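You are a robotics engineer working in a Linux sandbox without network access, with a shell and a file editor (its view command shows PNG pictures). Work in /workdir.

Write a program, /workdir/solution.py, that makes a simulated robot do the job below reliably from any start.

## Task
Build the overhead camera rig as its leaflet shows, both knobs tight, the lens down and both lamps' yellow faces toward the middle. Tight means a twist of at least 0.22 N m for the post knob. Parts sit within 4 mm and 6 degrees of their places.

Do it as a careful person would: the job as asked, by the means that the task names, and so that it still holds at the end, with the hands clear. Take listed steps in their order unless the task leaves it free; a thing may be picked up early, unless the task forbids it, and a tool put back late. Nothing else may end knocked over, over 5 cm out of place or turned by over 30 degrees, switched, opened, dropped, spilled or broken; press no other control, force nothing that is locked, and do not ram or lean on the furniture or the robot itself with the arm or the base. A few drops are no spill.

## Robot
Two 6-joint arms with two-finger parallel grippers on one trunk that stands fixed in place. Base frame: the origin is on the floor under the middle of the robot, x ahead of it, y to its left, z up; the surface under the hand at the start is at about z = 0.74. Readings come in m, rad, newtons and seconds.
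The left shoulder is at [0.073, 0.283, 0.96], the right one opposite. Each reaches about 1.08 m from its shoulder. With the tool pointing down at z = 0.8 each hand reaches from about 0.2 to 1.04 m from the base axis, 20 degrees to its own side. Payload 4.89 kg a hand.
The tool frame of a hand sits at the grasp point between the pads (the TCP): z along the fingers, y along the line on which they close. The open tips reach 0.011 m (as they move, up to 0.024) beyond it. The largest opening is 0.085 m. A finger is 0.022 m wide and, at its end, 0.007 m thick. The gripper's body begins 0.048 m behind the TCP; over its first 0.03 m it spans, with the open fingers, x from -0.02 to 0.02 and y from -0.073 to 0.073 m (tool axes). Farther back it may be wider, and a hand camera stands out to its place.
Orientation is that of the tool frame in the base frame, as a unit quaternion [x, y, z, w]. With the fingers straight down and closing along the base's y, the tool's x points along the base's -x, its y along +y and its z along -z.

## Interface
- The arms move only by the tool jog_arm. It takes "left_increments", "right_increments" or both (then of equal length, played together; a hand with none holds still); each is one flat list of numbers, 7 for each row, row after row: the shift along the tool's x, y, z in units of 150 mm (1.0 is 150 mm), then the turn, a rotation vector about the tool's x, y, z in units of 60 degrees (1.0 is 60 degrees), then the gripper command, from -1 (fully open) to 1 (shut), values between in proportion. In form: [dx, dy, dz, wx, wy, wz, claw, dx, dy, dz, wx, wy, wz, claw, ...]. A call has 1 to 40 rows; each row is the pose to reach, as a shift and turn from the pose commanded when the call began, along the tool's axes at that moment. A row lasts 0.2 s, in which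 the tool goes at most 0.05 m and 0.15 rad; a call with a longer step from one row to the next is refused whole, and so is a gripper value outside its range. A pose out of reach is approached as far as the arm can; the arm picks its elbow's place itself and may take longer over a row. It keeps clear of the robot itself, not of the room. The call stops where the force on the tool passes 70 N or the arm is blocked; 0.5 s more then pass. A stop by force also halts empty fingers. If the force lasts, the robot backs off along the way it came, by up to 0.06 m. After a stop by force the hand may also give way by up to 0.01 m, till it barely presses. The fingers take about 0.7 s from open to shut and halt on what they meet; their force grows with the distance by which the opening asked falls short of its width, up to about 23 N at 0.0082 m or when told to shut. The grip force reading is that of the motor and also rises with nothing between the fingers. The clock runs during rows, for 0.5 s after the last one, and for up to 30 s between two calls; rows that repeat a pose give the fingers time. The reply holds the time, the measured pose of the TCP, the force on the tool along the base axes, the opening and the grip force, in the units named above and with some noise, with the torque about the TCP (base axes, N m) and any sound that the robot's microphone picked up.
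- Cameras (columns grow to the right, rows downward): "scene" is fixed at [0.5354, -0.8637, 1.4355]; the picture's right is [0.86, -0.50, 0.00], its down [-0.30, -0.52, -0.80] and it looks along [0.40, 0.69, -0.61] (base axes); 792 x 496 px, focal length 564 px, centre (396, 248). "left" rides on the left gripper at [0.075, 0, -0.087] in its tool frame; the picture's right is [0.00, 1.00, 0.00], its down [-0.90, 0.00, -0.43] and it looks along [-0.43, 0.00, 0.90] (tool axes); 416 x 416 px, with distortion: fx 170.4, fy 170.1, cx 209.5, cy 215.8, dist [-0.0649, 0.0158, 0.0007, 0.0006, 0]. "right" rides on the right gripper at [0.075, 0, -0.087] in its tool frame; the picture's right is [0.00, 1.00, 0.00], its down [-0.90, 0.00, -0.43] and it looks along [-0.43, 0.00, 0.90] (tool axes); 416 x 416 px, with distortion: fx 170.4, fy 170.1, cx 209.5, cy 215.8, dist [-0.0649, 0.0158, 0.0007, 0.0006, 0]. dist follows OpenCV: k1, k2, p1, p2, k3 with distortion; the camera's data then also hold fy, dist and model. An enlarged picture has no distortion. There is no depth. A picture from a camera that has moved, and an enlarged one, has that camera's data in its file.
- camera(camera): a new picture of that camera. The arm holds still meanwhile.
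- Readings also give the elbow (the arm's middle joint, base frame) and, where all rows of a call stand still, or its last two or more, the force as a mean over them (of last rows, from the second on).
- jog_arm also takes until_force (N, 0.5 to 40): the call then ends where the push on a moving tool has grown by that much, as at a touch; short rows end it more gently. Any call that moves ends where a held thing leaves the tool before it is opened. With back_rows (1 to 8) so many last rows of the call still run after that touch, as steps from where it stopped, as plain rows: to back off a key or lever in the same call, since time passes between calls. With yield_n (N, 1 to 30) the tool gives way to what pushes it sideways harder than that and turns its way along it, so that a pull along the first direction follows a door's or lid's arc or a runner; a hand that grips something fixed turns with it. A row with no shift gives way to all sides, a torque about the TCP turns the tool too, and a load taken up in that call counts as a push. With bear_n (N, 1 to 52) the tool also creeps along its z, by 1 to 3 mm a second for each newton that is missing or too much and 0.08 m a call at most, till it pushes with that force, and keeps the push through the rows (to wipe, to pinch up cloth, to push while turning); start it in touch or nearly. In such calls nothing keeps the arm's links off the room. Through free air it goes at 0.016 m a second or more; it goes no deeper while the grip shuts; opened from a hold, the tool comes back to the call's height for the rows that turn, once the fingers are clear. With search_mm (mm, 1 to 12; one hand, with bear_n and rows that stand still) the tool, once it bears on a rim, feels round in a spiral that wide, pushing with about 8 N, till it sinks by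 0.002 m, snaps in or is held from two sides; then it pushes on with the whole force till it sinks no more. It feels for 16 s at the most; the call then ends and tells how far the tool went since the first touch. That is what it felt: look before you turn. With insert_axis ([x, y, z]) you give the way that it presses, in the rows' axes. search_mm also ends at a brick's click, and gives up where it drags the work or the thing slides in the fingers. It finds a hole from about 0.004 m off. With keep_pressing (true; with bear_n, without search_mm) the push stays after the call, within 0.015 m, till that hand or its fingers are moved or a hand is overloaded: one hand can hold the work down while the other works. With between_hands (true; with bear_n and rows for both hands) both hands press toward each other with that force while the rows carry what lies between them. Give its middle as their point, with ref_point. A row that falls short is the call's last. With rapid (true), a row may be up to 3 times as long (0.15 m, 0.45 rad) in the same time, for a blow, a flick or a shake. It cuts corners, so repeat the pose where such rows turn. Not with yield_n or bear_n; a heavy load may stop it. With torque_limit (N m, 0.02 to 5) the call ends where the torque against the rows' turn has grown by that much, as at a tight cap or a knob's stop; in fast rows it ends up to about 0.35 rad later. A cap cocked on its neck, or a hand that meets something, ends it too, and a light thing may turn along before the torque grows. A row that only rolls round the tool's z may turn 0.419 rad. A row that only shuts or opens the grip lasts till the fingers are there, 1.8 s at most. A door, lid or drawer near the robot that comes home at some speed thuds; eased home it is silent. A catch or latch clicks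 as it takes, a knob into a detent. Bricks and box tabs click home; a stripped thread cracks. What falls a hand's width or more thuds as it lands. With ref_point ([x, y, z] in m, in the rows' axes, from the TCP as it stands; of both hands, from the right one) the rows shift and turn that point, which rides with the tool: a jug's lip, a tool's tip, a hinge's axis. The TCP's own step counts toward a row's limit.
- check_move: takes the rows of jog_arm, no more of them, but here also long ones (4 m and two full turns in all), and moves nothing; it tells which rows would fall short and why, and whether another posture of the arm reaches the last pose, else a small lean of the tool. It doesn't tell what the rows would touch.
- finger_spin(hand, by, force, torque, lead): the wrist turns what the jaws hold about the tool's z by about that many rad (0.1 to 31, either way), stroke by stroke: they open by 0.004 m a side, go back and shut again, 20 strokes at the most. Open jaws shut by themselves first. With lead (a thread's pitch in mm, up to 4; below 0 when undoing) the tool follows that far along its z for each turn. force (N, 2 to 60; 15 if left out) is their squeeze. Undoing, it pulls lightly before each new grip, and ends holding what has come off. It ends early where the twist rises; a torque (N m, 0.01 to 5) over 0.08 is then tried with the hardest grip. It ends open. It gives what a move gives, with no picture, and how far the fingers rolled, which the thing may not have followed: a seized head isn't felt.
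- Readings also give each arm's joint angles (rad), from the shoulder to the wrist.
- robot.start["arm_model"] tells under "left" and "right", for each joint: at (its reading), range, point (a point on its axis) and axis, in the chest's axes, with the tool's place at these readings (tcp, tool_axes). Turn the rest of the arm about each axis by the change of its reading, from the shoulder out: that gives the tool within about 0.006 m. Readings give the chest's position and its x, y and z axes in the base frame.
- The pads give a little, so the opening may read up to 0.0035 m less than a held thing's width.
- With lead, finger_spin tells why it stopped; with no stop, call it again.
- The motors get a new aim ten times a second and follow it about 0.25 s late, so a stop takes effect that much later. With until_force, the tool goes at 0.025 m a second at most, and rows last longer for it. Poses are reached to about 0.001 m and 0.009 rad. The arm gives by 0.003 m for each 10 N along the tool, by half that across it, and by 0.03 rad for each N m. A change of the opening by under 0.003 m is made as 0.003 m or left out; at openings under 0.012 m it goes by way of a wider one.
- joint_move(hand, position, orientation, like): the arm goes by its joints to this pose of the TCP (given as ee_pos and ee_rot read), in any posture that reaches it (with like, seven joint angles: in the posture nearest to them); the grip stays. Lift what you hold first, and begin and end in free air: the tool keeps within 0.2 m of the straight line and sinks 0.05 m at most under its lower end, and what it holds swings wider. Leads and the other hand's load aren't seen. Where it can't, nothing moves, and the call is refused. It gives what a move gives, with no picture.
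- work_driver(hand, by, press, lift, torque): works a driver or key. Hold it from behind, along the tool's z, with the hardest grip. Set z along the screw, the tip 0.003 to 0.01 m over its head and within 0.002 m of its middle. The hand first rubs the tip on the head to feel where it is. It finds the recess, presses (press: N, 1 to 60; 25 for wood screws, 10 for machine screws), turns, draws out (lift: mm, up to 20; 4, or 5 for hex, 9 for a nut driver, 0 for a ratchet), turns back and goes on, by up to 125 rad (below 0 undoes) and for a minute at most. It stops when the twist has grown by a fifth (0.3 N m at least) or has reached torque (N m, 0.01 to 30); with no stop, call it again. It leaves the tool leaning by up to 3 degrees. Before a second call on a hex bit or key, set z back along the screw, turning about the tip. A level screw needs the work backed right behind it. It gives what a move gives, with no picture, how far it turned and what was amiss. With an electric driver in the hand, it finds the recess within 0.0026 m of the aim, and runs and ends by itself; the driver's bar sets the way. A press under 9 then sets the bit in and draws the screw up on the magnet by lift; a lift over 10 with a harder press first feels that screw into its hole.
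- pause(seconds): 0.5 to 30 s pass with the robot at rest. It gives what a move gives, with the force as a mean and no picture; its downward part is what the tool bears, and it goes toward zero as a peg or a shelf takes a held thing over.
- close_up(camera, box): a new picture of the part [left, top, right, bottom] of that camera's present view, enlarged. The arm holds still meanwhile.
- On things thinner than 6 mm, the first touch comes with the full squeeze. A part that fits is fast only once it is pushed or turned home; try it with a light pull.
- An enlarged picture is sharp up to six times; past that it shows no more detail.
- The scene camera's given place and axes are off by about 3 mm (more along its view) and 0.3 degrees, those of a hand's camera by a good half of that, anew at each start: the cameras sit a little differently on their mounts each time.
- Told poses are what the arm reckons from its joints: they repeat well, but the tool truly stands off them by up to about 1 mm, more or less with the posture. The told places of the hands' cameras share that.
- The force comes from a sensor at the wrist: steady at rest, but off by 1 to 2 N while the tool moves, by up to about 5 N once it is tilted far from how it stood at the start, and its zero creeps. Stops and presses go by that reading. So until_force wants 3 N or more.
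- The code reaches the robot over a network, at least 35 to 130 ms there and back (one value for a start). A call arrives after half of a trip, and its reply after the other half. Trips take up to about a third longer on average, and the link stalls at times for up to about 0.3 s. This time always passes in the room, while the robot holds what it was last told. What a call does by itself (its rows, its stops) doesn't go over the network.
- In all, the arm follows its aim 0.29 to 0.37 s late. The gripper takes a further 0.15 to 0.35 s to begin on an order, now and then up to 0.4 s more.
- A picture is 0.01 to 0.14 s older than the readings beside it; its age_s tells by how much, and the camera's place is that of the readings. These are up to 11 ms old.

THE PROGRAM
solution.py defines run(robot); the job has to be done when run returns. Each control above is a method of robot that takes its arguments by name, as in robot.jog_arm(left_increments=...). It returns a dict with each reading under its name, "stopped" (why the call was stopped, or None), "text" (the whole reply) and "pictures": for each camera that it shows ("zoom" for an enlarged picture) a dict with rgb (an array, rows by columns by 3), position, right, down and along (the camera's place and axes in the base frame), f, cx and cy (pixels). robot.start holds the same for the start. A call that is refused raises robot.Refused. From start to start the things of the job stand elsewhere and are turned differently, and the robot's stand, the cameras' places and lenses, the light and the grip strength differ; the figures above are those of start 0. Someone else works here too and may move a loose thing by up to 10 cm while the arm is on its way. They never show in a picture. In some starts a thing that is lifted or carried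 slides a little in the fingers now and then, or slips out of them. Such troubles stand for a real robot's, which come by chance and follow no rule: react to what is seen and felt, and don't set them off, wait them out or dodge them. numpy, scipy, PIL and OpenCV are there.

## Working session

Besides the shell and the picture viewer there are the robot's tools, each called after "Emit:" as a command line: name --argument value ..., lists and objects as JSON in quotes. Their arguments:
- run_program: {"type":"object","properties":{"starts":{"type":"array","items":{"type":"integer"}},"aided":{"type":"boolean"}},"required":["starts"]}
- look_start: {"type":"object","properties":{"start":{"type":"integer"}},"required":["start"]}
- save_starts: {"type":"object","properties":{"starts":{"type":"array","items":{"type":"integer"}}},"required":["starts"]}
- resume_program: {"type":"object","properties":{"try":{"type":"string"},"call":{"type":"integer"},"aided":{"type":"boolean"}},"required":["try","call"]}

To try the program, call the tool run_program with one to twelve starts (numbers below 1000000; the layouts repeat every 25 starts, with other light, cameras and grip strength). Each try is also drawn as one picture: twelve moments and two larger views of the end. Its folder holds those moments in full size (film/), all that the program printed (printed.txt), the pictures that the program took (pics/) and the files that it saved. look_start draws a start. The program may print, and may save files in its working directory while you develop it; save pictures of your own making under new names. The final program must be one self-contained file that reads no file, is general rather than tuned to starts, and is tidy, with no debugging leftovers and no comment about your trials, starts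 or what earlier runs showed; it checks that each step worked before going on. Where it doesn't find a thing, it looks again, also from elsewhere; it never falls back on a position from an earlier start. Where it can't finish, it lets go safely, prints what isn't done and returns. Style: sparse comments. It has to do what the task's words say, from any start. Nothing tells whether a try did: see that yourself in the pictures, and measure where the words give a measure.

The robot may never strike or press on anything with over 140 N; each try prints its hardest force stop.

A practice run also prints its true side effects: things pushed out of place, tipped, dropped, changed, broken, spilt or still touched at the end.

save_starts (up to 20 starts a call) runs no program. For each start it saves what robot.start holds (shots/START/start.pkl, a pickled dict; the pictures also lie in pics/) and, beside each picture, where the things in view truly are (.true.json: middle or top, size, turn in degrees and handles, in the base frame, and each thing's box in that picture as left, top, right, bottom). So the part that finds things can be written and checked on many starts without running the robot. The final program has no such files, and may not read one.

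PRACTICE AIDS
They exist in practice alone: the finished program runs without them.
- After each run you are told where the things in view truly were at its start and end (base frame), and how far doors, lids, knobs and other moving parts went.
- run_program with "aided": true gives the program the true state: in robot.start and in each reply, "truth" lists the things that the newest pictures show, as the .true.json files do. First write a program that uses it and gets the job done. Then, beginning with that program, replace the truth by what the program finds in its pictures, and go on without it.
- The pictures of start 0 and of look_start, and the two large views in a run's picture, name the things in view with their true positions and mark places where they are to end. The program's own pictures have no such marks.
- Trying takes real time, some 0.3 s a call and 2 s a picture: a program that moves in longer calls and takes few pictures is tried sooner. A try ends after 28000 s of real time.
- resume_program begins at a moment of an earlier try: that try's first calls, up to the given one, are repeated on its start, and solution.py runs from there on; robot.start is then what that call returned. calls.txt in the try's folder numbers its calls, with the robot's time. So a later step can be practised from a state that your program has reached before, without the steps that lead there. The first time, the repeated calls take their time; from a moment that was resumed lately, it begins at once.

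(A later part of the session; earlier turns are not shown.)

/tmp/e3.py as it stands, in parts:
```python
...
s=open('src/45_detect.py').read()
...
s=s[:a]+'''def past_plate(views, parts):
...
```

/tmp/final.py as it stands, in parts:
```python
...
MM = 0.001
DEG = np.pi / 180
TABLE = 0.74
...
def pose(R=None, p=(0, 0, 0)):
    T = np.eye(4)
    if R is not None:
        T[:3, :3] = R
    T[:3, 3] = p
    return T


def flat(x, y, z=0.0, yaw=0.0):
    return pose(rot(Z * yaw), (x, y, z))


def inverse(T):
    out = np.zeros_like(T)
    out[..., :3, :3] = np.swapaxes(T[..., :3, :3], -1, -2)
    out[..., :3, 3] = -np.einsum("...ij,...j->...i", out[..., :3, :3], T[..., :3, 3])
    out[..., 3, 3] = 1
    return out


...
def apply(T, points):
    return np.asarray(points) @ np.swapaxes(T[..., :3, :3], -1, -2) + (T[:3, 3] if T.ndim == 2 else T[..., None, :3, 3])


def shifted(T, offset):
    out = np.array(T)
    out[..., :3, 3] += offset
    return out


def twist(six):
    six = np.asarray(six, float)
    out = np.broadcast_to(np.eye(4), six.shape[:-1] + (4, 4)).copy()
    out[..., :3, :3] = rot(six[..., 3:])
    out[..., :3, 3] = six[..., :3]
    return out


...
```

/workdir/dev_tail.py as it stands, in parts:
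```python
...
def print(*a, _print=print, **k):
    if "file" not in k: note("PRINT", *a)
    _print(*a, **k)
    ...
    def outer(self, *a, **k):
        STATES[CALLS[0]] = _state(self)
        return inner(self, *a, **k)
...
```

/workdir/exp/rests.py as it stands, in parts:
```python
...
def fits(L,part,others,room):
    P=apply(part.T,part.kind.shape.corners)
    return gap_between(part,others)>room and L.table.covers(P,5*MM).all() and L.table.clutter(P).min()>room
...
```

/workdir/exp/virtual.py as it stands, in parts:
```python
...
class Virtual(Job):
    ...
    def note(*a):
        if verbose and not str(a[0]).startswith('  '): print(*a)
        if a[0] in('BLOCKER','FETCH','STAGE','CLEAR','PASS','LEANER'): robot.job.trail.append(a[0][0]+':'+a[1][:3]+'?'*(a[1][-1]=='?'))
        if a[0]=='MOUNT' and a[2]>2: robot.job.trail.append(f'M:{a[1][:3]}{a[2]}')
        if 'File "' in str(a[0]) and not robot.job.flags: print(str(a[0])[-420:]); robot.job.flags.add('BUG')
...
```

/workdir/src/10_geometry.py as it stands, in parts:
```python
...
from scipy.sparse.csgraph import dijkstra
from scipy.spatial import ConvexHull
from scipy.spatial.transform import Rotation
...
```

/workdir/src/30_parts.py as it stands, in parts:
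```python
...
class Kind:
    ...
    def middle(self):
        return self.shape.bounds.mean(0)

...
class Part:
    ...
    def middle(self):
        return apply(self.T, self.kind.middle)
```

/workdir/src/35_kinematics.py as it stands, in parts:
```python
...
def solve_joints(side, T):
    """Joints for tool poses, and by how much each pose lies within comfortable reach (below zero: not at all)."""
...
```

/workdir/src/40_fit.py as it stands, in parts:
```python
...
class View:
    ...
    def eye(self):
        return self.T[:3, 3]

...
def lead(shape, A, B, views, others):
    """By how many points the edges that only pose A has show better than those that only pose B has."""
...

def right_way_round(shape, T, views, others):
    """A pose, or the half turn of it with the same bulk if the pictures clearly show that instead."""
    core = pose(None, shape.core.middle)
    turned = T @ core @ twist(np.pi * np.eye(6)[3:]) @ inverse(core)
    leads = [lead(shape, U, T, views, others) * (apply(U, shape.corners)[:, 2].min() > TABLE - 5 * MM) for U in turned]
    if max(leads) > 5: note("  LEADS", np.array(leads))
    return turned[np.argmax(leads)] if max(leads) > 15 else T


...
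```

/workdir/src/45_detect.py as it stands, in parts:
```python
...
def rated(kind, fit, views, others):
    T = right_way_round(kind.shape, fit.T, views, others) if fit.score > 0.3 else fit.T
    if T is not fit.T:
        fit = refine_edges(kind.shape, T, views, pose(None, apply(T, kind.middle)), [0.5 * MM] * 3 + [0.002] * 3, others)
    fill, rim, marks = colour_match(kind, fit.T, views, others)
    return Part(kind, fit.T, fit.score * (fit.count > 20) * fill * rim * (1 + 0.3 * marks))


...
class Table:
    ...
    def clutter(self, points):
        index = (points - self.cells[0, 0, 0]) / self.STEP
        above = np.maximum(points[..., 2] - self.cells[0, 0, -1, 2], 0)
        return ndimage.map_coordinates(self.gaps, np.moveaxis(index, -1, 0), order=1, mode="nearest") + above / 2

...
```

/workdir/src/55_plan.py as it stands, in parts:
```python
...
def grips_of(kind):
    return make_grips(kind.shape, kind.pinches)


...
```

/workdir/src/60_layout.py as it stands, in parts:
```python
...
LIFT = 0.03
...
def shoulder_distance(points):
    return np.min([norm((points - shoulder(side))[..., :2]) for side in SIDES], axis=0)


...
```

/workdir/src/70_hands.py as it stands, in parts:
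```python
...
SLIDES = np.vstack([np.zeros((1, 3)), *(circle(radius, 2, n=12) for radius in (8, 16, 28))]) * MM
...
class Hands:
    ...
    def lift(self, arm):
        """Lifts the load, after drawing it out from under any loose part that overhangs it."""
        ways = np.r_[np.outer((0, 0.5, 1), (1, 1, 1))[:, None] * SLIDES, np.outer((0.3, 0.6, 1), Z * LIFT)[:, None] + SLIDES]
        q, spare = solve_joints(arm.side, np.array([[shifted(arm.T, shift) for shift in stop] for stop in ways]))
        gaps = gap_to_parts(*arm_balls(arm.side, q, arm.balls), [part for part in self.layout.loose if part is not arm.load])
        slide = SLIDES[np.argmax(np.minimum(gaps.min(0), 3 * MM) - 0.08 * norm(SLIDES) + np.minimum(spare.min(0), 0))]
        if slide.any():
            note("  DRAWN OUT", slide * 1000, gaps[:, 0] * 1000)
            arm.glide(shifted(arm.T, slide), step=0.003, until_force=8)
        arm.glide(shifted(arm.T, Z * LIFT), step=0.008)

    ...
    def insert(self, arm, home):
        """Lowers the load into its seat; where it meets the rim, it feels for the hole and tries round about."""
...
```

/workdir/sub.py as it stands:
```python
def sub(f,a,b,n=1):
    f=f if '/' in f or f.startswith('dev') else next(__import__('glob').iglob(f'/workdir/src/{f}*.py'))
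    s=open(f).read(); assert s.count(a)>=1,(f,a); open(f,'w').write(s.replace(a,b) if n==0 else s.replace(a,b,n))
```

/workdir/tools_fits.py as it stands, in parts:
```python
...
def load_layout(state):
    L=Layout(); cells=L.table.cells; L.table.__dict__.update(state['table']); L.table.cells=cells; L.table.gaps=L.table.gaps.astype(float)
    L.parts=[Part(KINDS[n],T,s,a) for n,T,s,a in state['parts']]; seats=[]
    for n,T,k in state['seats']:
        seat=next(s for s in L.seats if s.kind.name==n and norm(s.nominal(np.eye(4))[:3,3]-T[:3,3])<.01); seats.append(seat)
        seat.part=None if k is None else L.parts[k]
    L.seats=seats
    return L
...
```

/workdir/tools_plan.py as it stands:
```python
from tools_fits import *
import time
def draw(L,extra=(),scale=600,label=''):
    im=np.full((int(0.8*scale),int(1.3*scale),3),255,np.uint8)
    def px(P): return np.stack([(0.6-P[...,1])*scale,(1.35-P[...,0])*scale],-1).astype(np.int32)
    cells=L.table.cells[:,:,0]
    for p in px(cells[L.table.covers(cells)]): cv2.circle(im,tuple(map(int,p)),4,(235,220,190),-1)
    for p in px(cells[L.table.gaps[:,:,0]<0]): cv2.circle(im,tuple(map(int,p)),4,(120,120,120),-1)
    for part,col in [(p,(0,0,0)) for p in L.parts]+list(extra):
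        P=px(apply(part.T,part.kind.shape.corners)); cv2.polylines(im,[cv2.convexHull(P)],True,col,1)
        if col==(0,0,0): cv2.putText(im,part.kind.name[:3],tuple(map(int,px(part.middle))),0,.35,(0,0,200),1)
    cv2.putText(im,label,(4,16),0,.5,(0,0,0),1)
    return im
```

```bash
cd /workdir && python3 - <<'E'
from sub import sub
sub('10','from scipy.spatial import ConvexHull','from scipy.spatial import ConvexHull, KDTree')
sub('40','''    turned = T @ core @ twist(np.pi * np.eye(6)[3:]) @ inverse(core)
    leads = [lead(shape, U, T, views, others) * (apply(U, shape.corners)[:, 2].min() > TABLE - 5 * MM) for U in turned]
    if max(leads) > 5: note("  LEADS", np.array(leads))
    return turned[np.argmax(leads)] if max(leads) > 15 else T''','''    turned = T @ core @ twist(np.pi * np.eye(6)[3:6 if kind.turns % 2 else 4]) @ inverse(core)
    leads = [lead(shape, U, T, views, others) if apply(U, shape.corners)[:, 2].min() > TABLE - 5 * MM else 0 for U in turned]
    return turned[np.argmax(leads)] if max(leads) > 15 else T''')
sub('40','''def right_way_round(shape, T, views, others):
    """A pose, or the half turn of it with the same bulk if the pictures clearly show that instead."""
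    core = pose(None, shape.core.middle)''','''def right_way_round(kind, T, views, others):
    """A pose, or a half turn of it that has the same bulk, if the pictures clearly show that instead."""
    shape, core = kind.shape, pose(None, kind.shape.core.middle)''')
sub('45','right_way_round(kind.shape, ','right_way_round(kind, ')
sub('70','right_way_round(shape, ','right_way_round(part.kind, ')
sub('70','''        ways = np.r_[np.outer((0, 0.5, 1), (1, 1, 1))[:, None] * SLIDES, np.outer((0.3, 0.6, 1), Z * LIFT)[:, None] + SLIDES]
        q, spare = solve_joints(arm.side, np.array([[shifted(arm.T, shift) for shift in stop] for stop in ways]))''',
'''        stops = [share * SLIDES for share in (0, 0.5, 1)] + [SLIDES + Z * share * LIFT for share in (0.3, 0.6, 1)]
        q, spare = solve_joints(arm.side, shifted(np.tile(arm.T, (len(stops), len(SLIDES), 1, 1)), stops))''')
sub('70','np.minimum(spare.min(0), 0))]','np.minimum(spare.min(0) + 6 * MM, 0))]')
E
cat > /tmp/far.py <<'E'
import sys; sys.path.insert(0,'/workdir')
from tools_plan import *
D=pickle.load(open('/workdir/runs/032_start12/fits.pkl','rb'))
st=[s for k,s in sorted(D['states'].items()) if s['parts']]
L=load_layout(st[0]); cam=next(p for p in L.parts if p.kind.name=='camera')
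print(cam.middle,shoulder_distance(cam.middle),L.table.back,L.table.clutter(cam.middle[None]))
for dx in (-.06,-.03,0,.015,.03):
    row=[]
    for turn in range(-90,91,15):
        T=shifted(flat(*cam.middle,turn*DEG)@flat(*-cam.middle)@cam.T,X*dx)
        takes=L.takes(cam,T,[]); row.append(min((t.costs+grips_of(cam.kind).costs).min() for t in takes.values()))
    print(dx,np.round(row,1))
E
python3 /tmp/far.py; grep -n "known" *.py | head
```

```text
[ 1.12 -0.35  0.77] 1.0648783654934846 1.3000000000000007 [0.25]
-0.06 [0.1 0.2 0.3 0.4 0.8 inf inf inf inf 1.5 0.4 0.3 0.1]
-0.03 [0.3 0.3 0.5 0.8 inf inf inf inf inf inf 1.2 0.5 0.3]
0 [0.8 0.7 1.2 2.1 inf inf inf inf inf inf inf 1.2 0.8]
0.015 [1.2 1.2 1.4 inf inf inf inf inf inf inf inf 1.6 1.2]
0.03 [1.6 1.5 inf inf inf inf inf inf inf inf inf inf 1.6]
solution.py:786:    def count(self, known):
solution.py:787:        """The share of the pictures that show each colour in a cell, where no known part is in the way."""
solution.py:790:            labels = np.where(view.mask(view.blinds + [part.body for part in known], 2), len(COLOURS), colours(view))
solution.py:913:def detect(views, table, wanted, known, toppled=False):
solution.py:914:    """The best matches for a list of kinds, clear of the known parts and of each other."""
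solution.py:915:    views = past_plate(views, known)
solution.py:916:    volume = Volume(views, table, bases_among(known))
solution.py:920:            volume.count(known + taken)
solution.py:921:            others = [part.body for part in known + taken]
solution.py:939:                if kind in missing and part.score > least and not any(overlap(part, other) for other in known + taken):
```

```bash
cd /workdir; wc -l src/*; ls; ls versions
```

```text
    94 src/10_geometry.py
   144 src/20_shape.py
   183 src/30_parts.py
   100 src/35_kinematics.py
   216 src/40_fit.py
   290 src/45_detect.py
   174 src/50_arm.py
   275 src/55_plan.py
   339 src/60_layout.py
   360 src/70_hands.py
   319 src/80_job.py
  2494 total
__pycache__
build.sh
colours.pkl
dev_colour.py
dev_colour2.py
dev_common.py
dev_detect.py
dev_dims.py
dev_dims2.py
dev_mosaic.py
dev_pads.py
dev_plan.py
dev_tail.py
dims.pkl
exp
par.sh
pics
runs
scenes
shots
solution.py
src
start0
sub.py
tools_fits.py
tools_log.sh
tools_map.py
tools_plan.py
tools_resume.py
tools_sheet.py
tools_strip.py
tools_truth.py
tools_vis.py
true_poses.pkl
versions
virt.sh
src_021
src_026
src_028
src_030
src_031
src_032
```

```bash
cd /workdir; cat src/55_plan.py src/60_layout.py
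```

```text
# ---------------------------------------------------------------- free ways and grips

FAR = 0.06
BACK = 0.045
SLACKS = (0.024, 0.014, 0.008)


def arm_balls(side, q, balls):
    T, links = forward(side, q)
    return np.concatenate([apply(T, balls[:, :3]), links], axis=-2), np.r_[balls[:, 3], LINK_RADII]


def gap_to_parts(centres, radii, parts):
    points = centres.reshape(-1, 3)
    room = np.broadcast_to(radii + FAR, centres.shape[:-1]).flatten()
    for part in parts:
        shape = part.kind.shape
        near = np.flatnonzero(norm(points - part.middle) < room + norm(shape.bounds[1] - part.kind.middle))
        room[near] = np.minimum(room[near], shape.distance(apply(inverse(part.T), points[near])))
    return (room.reshape(centres.shape[:-1]) - radii).min(-1)


def gap_to_table(centres, radii, table):
    return (table.distance(centres) - radii).min(-1)


def gap_to_balls(centres, radii, others, other_radii):
    large, other_large = radii > 0.013, other_radii > 0.013
    apart = norm(centres[..., large, None, :] - others[..., None, other_large, :])
    return (apart - radii[large, None] - other_radii[other_large]).min((-1, -2))


class Space:
    """The room round an arm with its load."""

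    def __init__(self, arm, table, parts, other):
        self.side, self.balls, self.table, self.parts = arm.side, arm.balls, table, parts
        self.other = arm_balls(other.side, other.joints, other.balls)
        self.load = None if arm.load is None else apply(arm.held, arm.load.kind.middle)[None]
        self.margins = [0.025, 0.01] if arm.load is None else [0.035, 0.022, 0.01, 0.005]
        self.margins.append(np.array([0.005, 0.005, 0.005, -np.inf]))

    def gaps(self, q):
        """To the parts, the table and the other arm; and how well an empty hand keeps high, or a load over the table."""
        centres, radii = arm_balls(self.side, q, self.balls)
        if self.load is None:
            care = (centres[..., 2] - radii).min(-1) - TABLE - 0.075
        else:
            care = 0.4 * self.table.inside(apply(forward(self.side, q)[0], self.load)[..., 0, :]) - 0.005
        return np.stack([gap_to_parts(centres, radii, self.parts), gap_to_table(centres, radii, self.table),
                         gap_to_balls(centres, radii, *self.other) - 0.02, care], axis=-1)

    def allows(self, tools, margin):
        q, spare = solve_joints(self.side, tools)
        return (spare > 0) & (self.gaps(q)[..., :3].min(-1) > margin)


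class Router:
    """A way through free air, in straight stretches of the joints."""

    def __init__(self, space, start, goal):
        self.side, self.balls, self.gaps, self.margins = space.side, space.balls, space.gaps, space.margins
        self.slopes = np.array([0.15, 0.15, 0.15, 0.4 if space.load is None else 0.05])
        self.tools = np.array([start, goal])
        self.ends, spare = solve_joints(self.side, self.tools)
        self.end_gaps = self.gaps(self.ends)
        if spare[1] < -6 * MM or self.end_gaps[1, :3].min() < -MM:
            raise Trouble("the hand has no room where it is to go")

    def clear(self, q, margin):
        away = norm(forward(self.side, q)[0][:, None, :3, 3] - self.tools[:, :3, 3])
        needed = (self.end_gaps - 1.5 * MM + away[..., None] * self.slopes).min(1)
        return np.all(self.gaps(q) >= np.minimum(needed, margin), axis=-1)

    def stretch(self, a, b, step):
        centres = arm_balls(self.side, np.linspace(a, b, 5), self.balls)[0]
        return np.linspace(a, b, int(norm(np.diff(centres, axis=0)).max(1).sum() / step) + 2)

    def stations(self):
        tools = []
        for share, turn in itertools.product((0, 0.5, 1), repeat=2):
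            T = forward(self.side, self.ends[0] + turn * (self.ends[1] - self.ends[0]))[0]
            T[:3, 3] = self.tools[0, :3, 3] + share * (self.tools[1, :3, 3] - self.tools[0, :3, 3])
            inward = unit((shoulder(self.side) - T[:3, 3]) * [1, 1, 0])
            tools += [shifted(T, Z * rise + inward * back)
                      for rise in (0.0, 0.03, 0.07, 0.12, 0.19, 0.27) for back in (0, 0.06, 0.14, 0.24)]
        tools = np.concatenate([tools, *(backed(self.tools, by) for by in (0.04, 0.08, 0.14))])
        chance = np.random.default_rng(0)
        tools = np.concatenate([tools, shifted(tools, chance.normal(0, 0.06, (len(tools), 3)))])
        q, spare = solve_joints(self.side, tools)
        return q[(spare > 0) & (tools[:, 0, 3] > 0.36)]

    def corners(self, margin):
        if self.clear(self.stretch(*self.ends, 0.008), margin).all():
            return self.ends
        stations = self.stations()
        nodes = np.vstack([self.ends, stations[self.clear(stations, margin)]])
        places = np.c_[forward(self.side, nodes)[0][:, :3, 3], 0.1 * nodes[:, 3:]]
        lengths = norm(places[:, None] - places) + 0.05
        checked = set()
        for _ in range(400):
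            before = dijkstra(lengths, indices=1, return_predecessors=True)[1]
            if before[0] < 0:
                break
            way = [0]
            while way[-1] != 1:
                way.append(before[way[-1]])
            for i, j in zip(way, way[1:]):
                if (i, j) not in checked and not self.clear(self.stretch(nodes[i], nodes[j], 0.012), margin).all():
                    near = np.outer(*(np.exp(-norm(places - places[k]) / 0.07) for k in (i, j)))
                    lengths += 0.25 * (near + near.T) * (lengths > 0)
                    lengths[i, j] = lengths[j, i] = 0
                    break
                checked.add((i, j))
            else:
                return nodes[way]
        return None

    def rows(self):
        """Tool poses for the way, closer together where it is narrow."""
        corners = next((way for way in map(self.corners, self.margins) if way is not None), None)
        if corners is None:
            note("NOWAY", self.side, self.tools[:, :3, 3], self.ends, self.end_gaps * 1000)
            raise Trouble("there is no free way")
        rows = []
        for a, b in zip(corners, corners[1:]):
            q = self.stretch(a, b, 0.003)
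            tools = forward(self.side, q)[0]
            moves = untwist(inverse(tools[:-1]) @ tools[1:])
            room = ndimage.minimum_filter1d(self.gaps(q)[1:, :3].min(1), 11)
            pace = np.clip(0.008 + 0.6 * room, 0.008, 0.042)
            time = np.cumsum(np.maximum(norm(moves[:, :3]) / pace, norm(moves[:, 3:]) / (pace * 3)) + 1e-9)
            at = np.interp(np.linspace(0, time[-1], int(time[-1]) + 2)[1:], np.r_[0, time], np.linspace(0, 1, len(q)))
            rows += [*forward(self.side, a + at[:, None] * (b - a))[0], tools[-1], tools[-1]]
        return rows


@dataclass
class Grips:
    poses: np.ndarray
    widths: np.ndarray
    costs: np.ndarray


def make_grips(shape, pinches):
    found = []
    for pinch in pinches:
        axis = np.array(pinch.axis, float)
        down = unit(axis * axis[2] - Z) if abs(axis[2]) < 0.9 else X
        balls = hand_balls(round(pinch.width))
        body, tips = balls[balls[:, 3] > 0.01], balls[balls[:, 3] < 0.005, :3] * [1, 0, 1]
        for flip, angle, reach in itertools.product((1, -1), pinch.angles, pinch.reaches):
            z = rot(axis * angle * DEG) @ down
            G = pose(np.stack([np.cross(flip * axis, z), flip * axis, z], axis=1),
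                     np.array(pinch.point) * MM - z * (tip(pinch.width * MM) - reach * MM))
            bite = -shape.distance(apply(G, tips)).min() / MM
            if bite > 0.9 and (shape.distance(apply(G, body[:, :3])) - body[:, 3]).min() > 2 * MM:
                found.append((G, pinch.width * MM, pinch.cost + 0.03 * (pinch.reaches[0] - reach) + 0.15 * max(0, 2.5 - bite)))
    return Grips(*map(np.array, zip(*found)))


@lru_cache
def grips_of(kind):
    return make_grips(kind.shape, kind.pinches)


def cheapest(costs, count):
    return [k for k in np.argsort(costs)[:count] if np.isfinite(costs[k])]


def backed(T, by=BACK):
    return shifted(T, -by * T[..., :3, 2])


@dataclass
class Access:
    """For each grip on a part at some place: the cost of having the tool there, its pose and its opening."""
    costs: np.ndarray
    tools: np.ndarray
    openings: np.ndarray


def tool_access(side, tools, widths, rise, table, parts, supports=(), lenience=0.0):
    """Costs and openings for tool poses that are come to along the fingers and left upward, or the reverse."""
    stops = np.stack([tools, backed(tools, BACK / 2), backed(tools), shifted(tools, Z * rise / 2), shifted(tools, Z * rise)], 1)
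    q, spare = solve_joints(side, stops)
    spare[:, 1:3] += [2 * MM, 4 * MM]
    costs, openings = np.full(len(tools), np.inf), np.zeros(len(tools))
    others = [part for part in parts if part not in supports]
    possible = (spare.min(1) > -3 * lenience) & (tools[:, 2, 2] < 0.1) & (np.ptp(q[..., 5], axis=1) < 1)
    possible &= tools[:, 2] @ [0.075, 0, -0.087, 1] > TABLE + 0.02
    for width in np.unique(widths):
        chosen = np.flatnonzero(possible & (widths == width))
        shut = arm_balls(side, q[chosen], hand_balls(round(width / MM)))
        low = np.minimum(gap_to_table(*shut, table), gap_to_parts(*shut, supports)).min(1, initial=1)
        body = (shut[0][..., shut[1] > 0.01, :], shut[1][shut[1] > 0.01])
        narrow = np.minimum(gap_to_parts(*shut, others), gap_to_table(*body, table) - 4 * MM).min(1, initial=1)
        keep = np.minimum(low - 1.4 * MM, narrow - 2.5 * MM) > -lenience
        chosen, narrow = chosen[keep], narrow[keep]
        for slack in SLACKS:
            opening = min(OPEN, width + slack)
            wide = arm_balls(side, q[chosen, :3], hand_balls(round(opening / MM)))
            low = np.minimum(gap_to_table(*wide, table), gap_to_parts(*wide, supports)).min(1, initial=1)
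            room = np.minimum(narrow, gap_to_parts(*wide, others).min(1, initial=1))
            cost = 80 * (np.maximum(0.012 - room, 0) + 0.4 * (SLACKS[0] - slack)) ** 1.2
            cost = np.where(np.minimum(low - 1.4 * MM, room - 2.5 * MM) > -lenience, cost, np.inf)
            better = cost < costs[chosen]
            costs[chosen[better]], openings[chosen[better]] = cost[better], opening
    lean = np.arccos(np.clip(-tools[:, 2, 2], -1, 1))
    strain = 15 * np.maximum(0.02 - spare.min(1), 0) + 0.04 * np.abs(q[:, 0, 5]) + 0.3 * q[:, 0, 4] ** 2
    return costs + 0.5 * lean ** 2 + strain, openings


def access(side, kind, T, rise, table, parts, supports=(), allowed=None):
    grips = grips_of(kind)
    chosen = np.arange(len(grips.costs)) if allowed is None else np.flatnonzero(allowed)
    tools = T @ kind.symmetries[:, None] @ grips.poses[chosen]
    costs, openings = (values.reshape(tools.shape[:2]) for values in tool_access(
        side, tools.reshape(-1, 4, 4), np.tile(grips.widths[chosen], kind.turns), rise, table, parts, supports))
    best = costs.argmin(0), np.arange(len(chosen))
    out = Access(np.full(len(grips.costs), np.inf), np.zeros_like(grips.poses), np.zeros(len(grips.costs)))
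    out.costs[chosen], out.tools[chosen], out.openings[chosen] = costs[best], tools[best], openings[best]
    return out


@dataclass
class Carry:
    """One arm takes a part with the tool at one pose and lets go of it at another."""
    cost: float
    side: int
    width: float
    take: np.ndarray
    take_opening: float
    put: np.ndarray


def best_carry(side, kind, take, put):
    grips = grips_of(kind)
    costs = grips.costs + take.costs + put.costs
    k = costs.argmin()
    return Carry(costs[k], side, grips.widths[k], take.tools[k], take.openings[k], put.tools[k])


def hands_pass(A, width_a, B, width_b):
    """Whether each of two hands can come to its grip on a part, and leave it, while the other one holds on."""
    for moving, width, still, other in ((A, width_a, B, width_b), (A, width_a + SLACKS[1], B, width_b),
                                        (B, width_b + SLACKS[1], A, width_a)):
        one, two = hand_balls(round(width / MM)), hand_balls(round(other / MM))
        centres = apply(np.array([backed(moving, by) for by in (0, BACK / 3, BACK, 2 * BACK)]), one[:, :3])
        gaps = norm(centres[:, :, None] - apply(still, two[:, :3])) - one[:, 3, None] - two[:, 3]
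        if gaps.min() < 6 * MM or gaps[:, one[:, 3] > 0.013][..., two[:, 3] > 0.013].min() < 0.025:
            return False
    return True


def meeting(kind, grips, table, parts):
    """A pose for a part, low over the table, at which each side's hand can have its grip on it."""
    chance = np.random.default_rng(0)
    poses = np.tile(np.eye(4), (20000, 1, 1))
    poses[:, :3, :3] = Rotation.from_quat(chance.normal(size=(len(poses), 4))).as_matrix()
    middles = chance.uniform((table.front + 0.06, -0.4, 0.86), (table.front + 0.2, 0.3, 1.12), (len(poses), 3))
    poses[:, :3, 3] = middles - poses[:, :3, :3] @ kind.middle
    joints = {side: solve_joints(side, np.stack([poses @ grip, backed(poses @ grip, 2 * BACK)], 1)) for side, grip in grips.items()}
    costs = 4 * middles[:, 2] + 8 * np.maximum(0.14 - table.inside(middles), 0)
    for q, spare in joints.values():
        costs += np.where(spare.min(1) > 0.02, 0.5 * q[:, 0, 4] ** 2 + 0.05 * np.abs(q[:, 0, 5]), np.inf)
    best = cheapest(costs, 800)
    arms = [arm_balls(side, q[best], hand_balls(60)) for side, (q, _) in joints.items()]
    bodies = arms + [(apply(poses[best], kind.shape.balls[:, :3])[:, None], kind.shape.balls[:, 3])]
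    room = np.min([np.minimum(gap_to_parts(*body, parts), gap_to_table(*body, table)).min(1, initial=1) for body in bodies], axis=0)
    links = [(centres[..., -len(LINK_RADII):, :], LINK_RADII) for centres, _ in arms]
    room = np.minimum(room, np.minimum(gap_to_balls(*links[0], *arms[1]), gap_to_balls(*links[1], *arms[0])).min(1, initial=1) - 0.01)
    return poses[best[np.argmax(room > 0.03)]] if np.any(room > 0.03) else None


# ---------------------------------------------------------------- the leaflet, and where things are to go

LIFT = 0.03
HOVER = 0.014
SAG = 4 * MM


@dataclass(eq=False)
class Seat:
    kind: Kind
    on: "Seat"
    T: np.ndarray
    part: Part = None
    studs: tuple = ()
    tight: bool = False

    @property
    def done(self):
        return self.part is not None and (self.tight or self.kind.name != "knob")

    def nominal(self, base):
        return base if self.on is None else self.on.nominal(base) @ self.T

    @property
    def rise(self):
        return self.kind.depth * MM + HOVER


def leaflet():
    """The seats in the order of the steps. On the base, x points to the right and y to the back."""
    def seat(name, on, x, y, z, yaw=0):
        seats.append(Seat(KINDS[name], on, flat(x * MM, y * MM, z * MM, yaw * DEG)))
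        return seats[-1]

    seats = []
    base = seat("base", None, 0, 0, 0)
    seat("dish", base, 0, 20, 12)
    lamps = [seat("lamp", base, side * 105, -35, 12, -side * 90) for side in (-1, 1)]
    for lamp in lamps:
        seat("hood", lamp, 0, 0, 52)
    posts = [seat("post", base, side * 150, 20, 12) for side in (-1, 1)]
< truncated lines 319-384 >
... if part not in self.rig]

    @property
    def missing(self):
        return [kind for kind in KINDS.values() for _ in range(kind.count - sum(p.kind is kind for p in self.parts))]

    def seat_for(self, part):
        """The open seat of a part's kind that its twin serves worst."""
        twins = [other for other in self.loose if other.kind is part.kind and other is not part]
        seats = [seat for seat in self.seats[::-1] if seat.kind is part.kind and not seat.part]
        return max(seats, key=lambda seat: any(self.direct(twin, seat).cost > 2 for twin in twins))

    def besides(self, part):
        return [other for other in self.parts if other is not part]

    def forget(self, part):
        self.parts = self.besides(part)
        self.traces[part.kind] = part.middle

    def move(self, part, T):
        """Gives a part a new pose, and with it all that is mounted on it."""
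        for seat in self.seats:
            if seat.part and seat.on and seat.on.part is part:
                self.move(seat.part, T @ inverse(part.T) @ seat.part.T)
        part.T = trued(T)

    def at_step(self, seat, part):
        """The rig and the other loose parts as they will stand when it is this seat's turn."""
        earlier = self.seats[:self.seats.index(seat)]
        gone = [kind for kind in KINDS.values() if all(s in earlier for s in self.seats if s.kind is kind)]
        rig = [Part(s.kind, s.nominal(self.site)) for s in earlier]
        return rig, [other for other in self.loose if other is not part and other.kind not in gone]

    def takes(self, part, T, parts, allowed=None):
        return {side: access(side, part.kind, T, LIFT, self.table, parts,
                             allowed=None if allowed is None else np.isfinite(allowed[side].costs)) for side in SIDES}

    def puts(self, seat, rig, loose):
        supports = [part for part in rig if part.kind is seat.on.kind]
        allowed = is_upright(grips_of(seat.kind).poses) if seat.kind.name == "knob" else None
        return {side: access(side, seat.kind, seat.nominal(self.site), seat.rise, self.table, rig + loose, supports, allowed)
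                for side in SIDES}

    @staticmethod
    def carry(kind, takes, puts):
        return min((best_carry(side, kind, takes[side], puts[side]) for side in SIDES), key=lambda carry: carry.cost)

    def direct(self, part, seat):
        rig, loose = self.at_step(seat, part)
        puts = self.puts(seat, rig, loose)
        return self.carry(part.kind, self.takes(part, part.T, rig + loose, puts), puts)

    def order_twins(self):
        """Of two like seats, the one farther from the parts comes first, so that the other is not in the way."""
        def rank(seat):
            places = [part.middle for part in self.parts if part.kind is seat.kind]
            return list(KINDS).index(seat.kind.name), -norm(seat.nominal(self.base.T)[:3, 3] - np.mean(places, axis=0))
        self.seats = sorted(self.seats, key=rank)

    def pairing(self, kind):
        """The open seats of a kind, each with the loose part that suits it best and the direct carry."""
        seats = [seat for seat in self.seats if seat.kind is kind and not seat.part]
        parts = [part for part in self.loose if part.kind is kind]
        carries = {(seat, part): self.direct(part, seat) for seat in seats for part in parts}
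        order = min(itertools.permutations(parts), key=lambda order: sum(
            min(carries[pair].cost, 4) * weight for pair, weight in zip(zip(seats, order), (1.05, 1))))
        return [(seat, part, carries[seat, part]) for seat, part in zip(seats, order)]

    def shut_in(self, part, seat):
        """Whether the rig will be in the way of the hand that fetches a part when its turn comes."""
        if part.middle[0] > self.base.middle[0] and self.direct(part, seat).cost > 2:
            return True
        takes = self.takes(part, part.T, sum(self.at_step(seat, part), []))
        return min((take.costs + grips_of(part.kind).costs).min() for take in takes.values()) > 1.5

    def free_places(self, part, goal, parts, rest):
        """Poses on the table with room round them, the handiest first."""
        kind, parts = part.kind, parts + [Part(self.base.kind, T) for T in self.lane[::2]]
        spots = np.array(list(itertools.product(np.arange(0.63, 1.0, 0.015), np.arange(-0.62, 0.5, 0.02))))
        turns = kind.turns if abs(rot(rest)[2, 2]) > 0.9 else 1
        yaws = [0.0] if turns > 4 else np.arange(0, 2 * np.pi / turns, np.pi / 6)
        turned = twist(np.outer(yaws, [0, 0, 0, 0, 0, 1])) @ kind.resting(rest)
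        places = shifted(np.tile(turned, (len(spots), 1, 1)), np.repeat(np.c_[spots, np.full(len(spots), TABLE)], len(yaws), 0))
        balls = kind.shape.balls[::1 + len(kind.shape.balls) // 50]
        centres = apply(places, np.vstack([balls[:, :3], kind.shape.corners[:4]]))
        radii = np.r_[balls[:, 3], np.zeros(4)]
        middles = apply(places, kind.middle[None])[:, 0]
        keep = self.table.covers(centres, 8 * MM).all(1) & (shoulder_distance(middles) < 0.9)
        places, centres, middles = places[keep], centres[keep], middles[keep]
        room = np.minimum(gap_to_parts(centres, radii, parts), self.table.clutter(centres).min(1) - 0.02)
        costs = 25 * np.maximum(0.05 - room, 0) + 0.7 * norm(middles - part.middle) + 0.7 * norm(middles - goal[:3, 3])
        costs += 5 * np.maximum(0.67 - middles[:, 0], 0) + 5 * np.maximum(shoulder_distance(middles) - 0.8, 0)
        costs[room < 0.014] = np.inf
        while len(costs) and np.isfinite(costs.min()):
            k = costs.argmin()
            there = Part(kind, places[k])
            if gap_between(there, parts) < 0.014 or (len(self.lane) and gap_to_lane(there, self.lane) < 0.018):
                costs[k] = np.inf
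                continue
            yield costs[k], places[k]
            alike = np.sum(places[:, :3, :3] * places[k, :3, :3], axis=(1, 2)) > 2.9
            costs[(norm(middles - middles[k]) < 0.05) & alike] = np.inf
            costs += 0.15 * alike + 0.15 * (norm(middles - middles[k]) < 0.05)

    def staging(self, part, seat, keep_out=()):
        """The cheapest way to set a part down out of the way, lying so that it can later go to its seat."""
        rig, loose = self.at_step(seat, part)
        kind, now = part.kind, self.besides(part)
        takes, puts = self.takes(part, part.T, now), self.puts(seat, rig, loose)
        best = Staging()
        if not any(np.isfinite(take.costs).any() for take in takes.values()):
            return best
        rests = [(rest, 1) for rest in kind.rests[:kind.rest_of(part.T) + 1]]
        for rest, hands in rests[:1] + [(kind.rests[0], 2)] * (len(rests) > 1) + rests[1:]:
            usual = rest is kind.rests[0]
            places = self.free_places(part, seat.nominal(self.site), [*now, *keep_out], rest)
            for tried, (cost, place) in enumerate(itertools.islice(places, 8 if hands == 2 else 60 if usual else 24)):
                if best.cost < hands ** 2 + 0.15 * tried:
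                    break
                lands = self.takes(part, shifted(place, Z * SAG * (not usual)), now, takes if hands == 1 else None)
                carries = [self.carry(kind, takes, lands)] if hands == 1 else self.handover(part, takes, lands)
                cost += sum(carry.cost for carry in carries) if carries else np.inf
                if cost < best.cost:
                    later = self.carry(kind, self.takes(part, place, rig + loose, puts), puts).cost
                    best = min(best, Staging(cost + (later if usual else min(later, 4)), carries, place), key=lambda way: way.cost)
            if best.carries:
                break
        return best

    def handover(self, part, takes, lands):
        """Two carries that turn a part over: one hand lifts it, and the other takes it from that in the air."""
        grips, back = grips_of(part.kind), inverse(part.T)
        pairs = []
        for side in SIDES:
            first, second = grips.costs + takes[side].costs, grips.costs + lands[-side].costs
            for i, j, turn in itertools.product(cheapest(first, 24), cheapest(second, 40), part.kind.symmetries[:6]):
                given, taken = back @ takes[side].tools[i], turn @ grips.poses[j]
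                if -0.8 < given[:3, 2] @ taken[:3, 2] < 0.5:
                    pairs.append((first[i] + second[j], side, i, j, given, taken))
        fitting = (pair for pair in sorted(pairs, key=lambda pair: pair[0])
                   if hands_pass(pair[4], grips.widths[pair[2]], pair[5], grips.widths[pair[3]]))
        for cost, side, i, j, given, taken in itertools.islice(fitting, 8):
            T = meeting(part.kind, {side: given, -side: taken}, self.table, self.besides(part))
            if T is not None:
                return [Carry(cost, side, grips.widths[i], takes[side].tools[i], takes[side].openings[i], T @ given),
                        Carry(1.0, -side, grips.widths[j], T @ taken, grips.widths[j] + SLACKS[1], lands[-side].tools[j])]
        return []

    def hindrances(self, part, seat):
        """Small groups of loose parts that may be what bars the grips on a part, or takes up the room for it."""
        others = [other for other in self.loose if other is not part]
        free, *with_each = (np.concatenate([take.costs for take in self.takes(part, part.T, self.rig + group).values()])
                            for group in [[]] + [[other] for other in others])
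        hems = [{other for other, costs in zip(others, with_each) if np.isinf(costs[k])} for k in cheapest(free, 60)]
        hems += [{other for other in others if gap_between(part, [other]) < gap} for gap in (0.01, 0.025, FAR)]
        places = itertools.islice(self.free_places(part, seat.nominal(self.site), self.rig, part.kind.rests[0]), 60)
        crowds = [{other for other in others if gap_between(Part(part.kind, T), [other]) < 0.03} for _, T in places]
        groups = dict.fromkeys(tuple(other for other in others if other in hem | crowd) for hem in hems for crowd in [set(), *crowds])
        return sorted(filter(None, groups), key=len)[:10] if np.isfinite(free).any() else []

    def clearing(self, part):
        """A loose part that keeps a part from being moved, with a way to set it down elsewhere."""
        seat = self.seat_for(part)
        for group in self.hindrances(part, seat):
            thinned = copy(self)
            thinned.parts = [other for other in self.parts if other not in group]
            place = thinned.staging(part, seat).place
            for other in group if place is not None else ():
                keep_out = [Part(part.kind, place), Part(self.base.kind, flat(*part.middle))]
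                staging = self.staging(other, self.seat_for(other), keep_out)
                if staging.carries:
                    return other, staging
        return part, Staging()

    def base_way(self, awkward):
        """Poses through which to slide the base so that its knobs come within reach, and what lies in that way."""
        start = pulled = self.base.T
        along = start[:3, 0] * -np.sign(start[0, 0])
        while shoulder_distance(apply(pulled, SOCKETS)).max() > 0.985 and abs(along[0]) > 0.5:
            pulled = shifted(pulled, 0.02 * along)
        yaws = [turn + tilt * DEG for turn in (np.pi / 2, -np.pi / 2) for tilt in (-6, 0, 6)
                if abs(wrap(turn - yaw_of(start))) < 2.1]
        goals = np.array([start] + [flat(x, y, start[2, 3], yaw) for x in np.arange(0.74, 0.88, 0.01)
                                    for y in np.arange(-0.16, 0.13, 0.01) for yaw in yaws])
        knobs = apply(goals, SOCKETS)
        goals = goals[(shoulder_distance(knobs).max(1) < 0.853) & (shoulder_distance(knobs.mean(1)) < 0.88)]
        outline = np.c_[rectangle(170, 70, 6) * MM]
        options = []
        for goal in goals:
            way = np.concatenate([between(start, pulled, np.linspace(0, 1, 4)), between(pulled, goal, np.linspace(0, 1, 9))])
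            corners = apply(way, outline)
            if self.table.covers(corners, 5 * MM).all() and self.table.clutter(corners).min() > 0.012:
                travel = norm(corners[-1] - corners[0]).max()
                gaps = [gap_to_lane(part, way) for part in self.loose] if travel > MM else []
                blockers = [part for part, gap in zip(self.loose, gaps) if gap < 0.014]
                tight = sum(30 * (0.03 - gap) for gap in gaps if 0.014 <= gap < 0.03)
                strain = 50 * max(0.0, shoulder_distance(apply(goal, SOCKETS)).max() - 0.845)
                moves = sum(1 + 0.5 * (part.kind.name == "bar") + 2 * (part in awkward) for part in blockers)
                options.append((moves + 4 * travel + tight + strain, pulled, way, blockers))
        if not options:
            raise Trouble("the base cannot be brought within reach")
        return min(options, key=lambda option: option[0])[1:]

    def socket_grips(self, side, socket, way):
        """Tool poses along the way, and what each grip costs up to each of its poses."""
        grips = make_grips(self.base.kind.shape, [Pinch(SOCKETS[socket] / MM, axis, 30.8, (9, 5)) for axis in (X, Y)])
        tools = way[:, None] @ grips.poses
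        costs, openings = (values.reshape(tools.shape[:2]) for values in tool_access(
            side, tools.reshape(-1, 4, 4), np.tile(grips.widths, len(way)), 0.0, self.table, self.besides(self.base)))
        roll = solve_joints(side, tools)[0][..., 5]
        costs[1:][np.abs(np.diff(roll, axis=0)) > 1] = np.inf
        return tools, np.maximum.accumulate(costs + grips.costs, axis=0), openings

    def drag(self, goal, hands):
        """For the longest stretch toward the goal that one hold allows: each side's tool poses and openings."""
        way = between(self.base.T, goal, np.linspace(0, 1, 7))
        grips = {key: self.socket_grips(*key, way) for key in itertools.product(SIDES, (0, 1))}
        teams = [((1, 0), (-1, 1)), ((1, 1), (-1, 0))] if hands == 2 else [(key,) for key in grips]
        for last in range(len(way) - 1, 0, -1):
            options = []
            for team in teams:
                for choice in itertools.product(*[cheapest(grips[key][1][last], 8) for key in team]):
                    cost = sum(grips[key][1][last, k] for key, k in zip(team, choice))
                    options.append((cost, {key[0]: (grips[key][0][:last + 1, k], grips[key][2][:last + 1, k])
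                                           for key, k in zip(team, choice)}))
            for cost, holds in sorted(options, key=lambda option: option[0]):
                bodies = [arm_balls(side, solve_joints(side, np.concatenate([tools, backed(tools)]))[0], hand_balls(60))
                          for side, (tools, _) in holds.items()]
                if hands == 1 or gap_to_balls(*bodies[0], *bodies[1]).min() > 0.03:
                    return way[:last + 1], holds
        raise Trouble("the base cannot be taken by its sockets")
```

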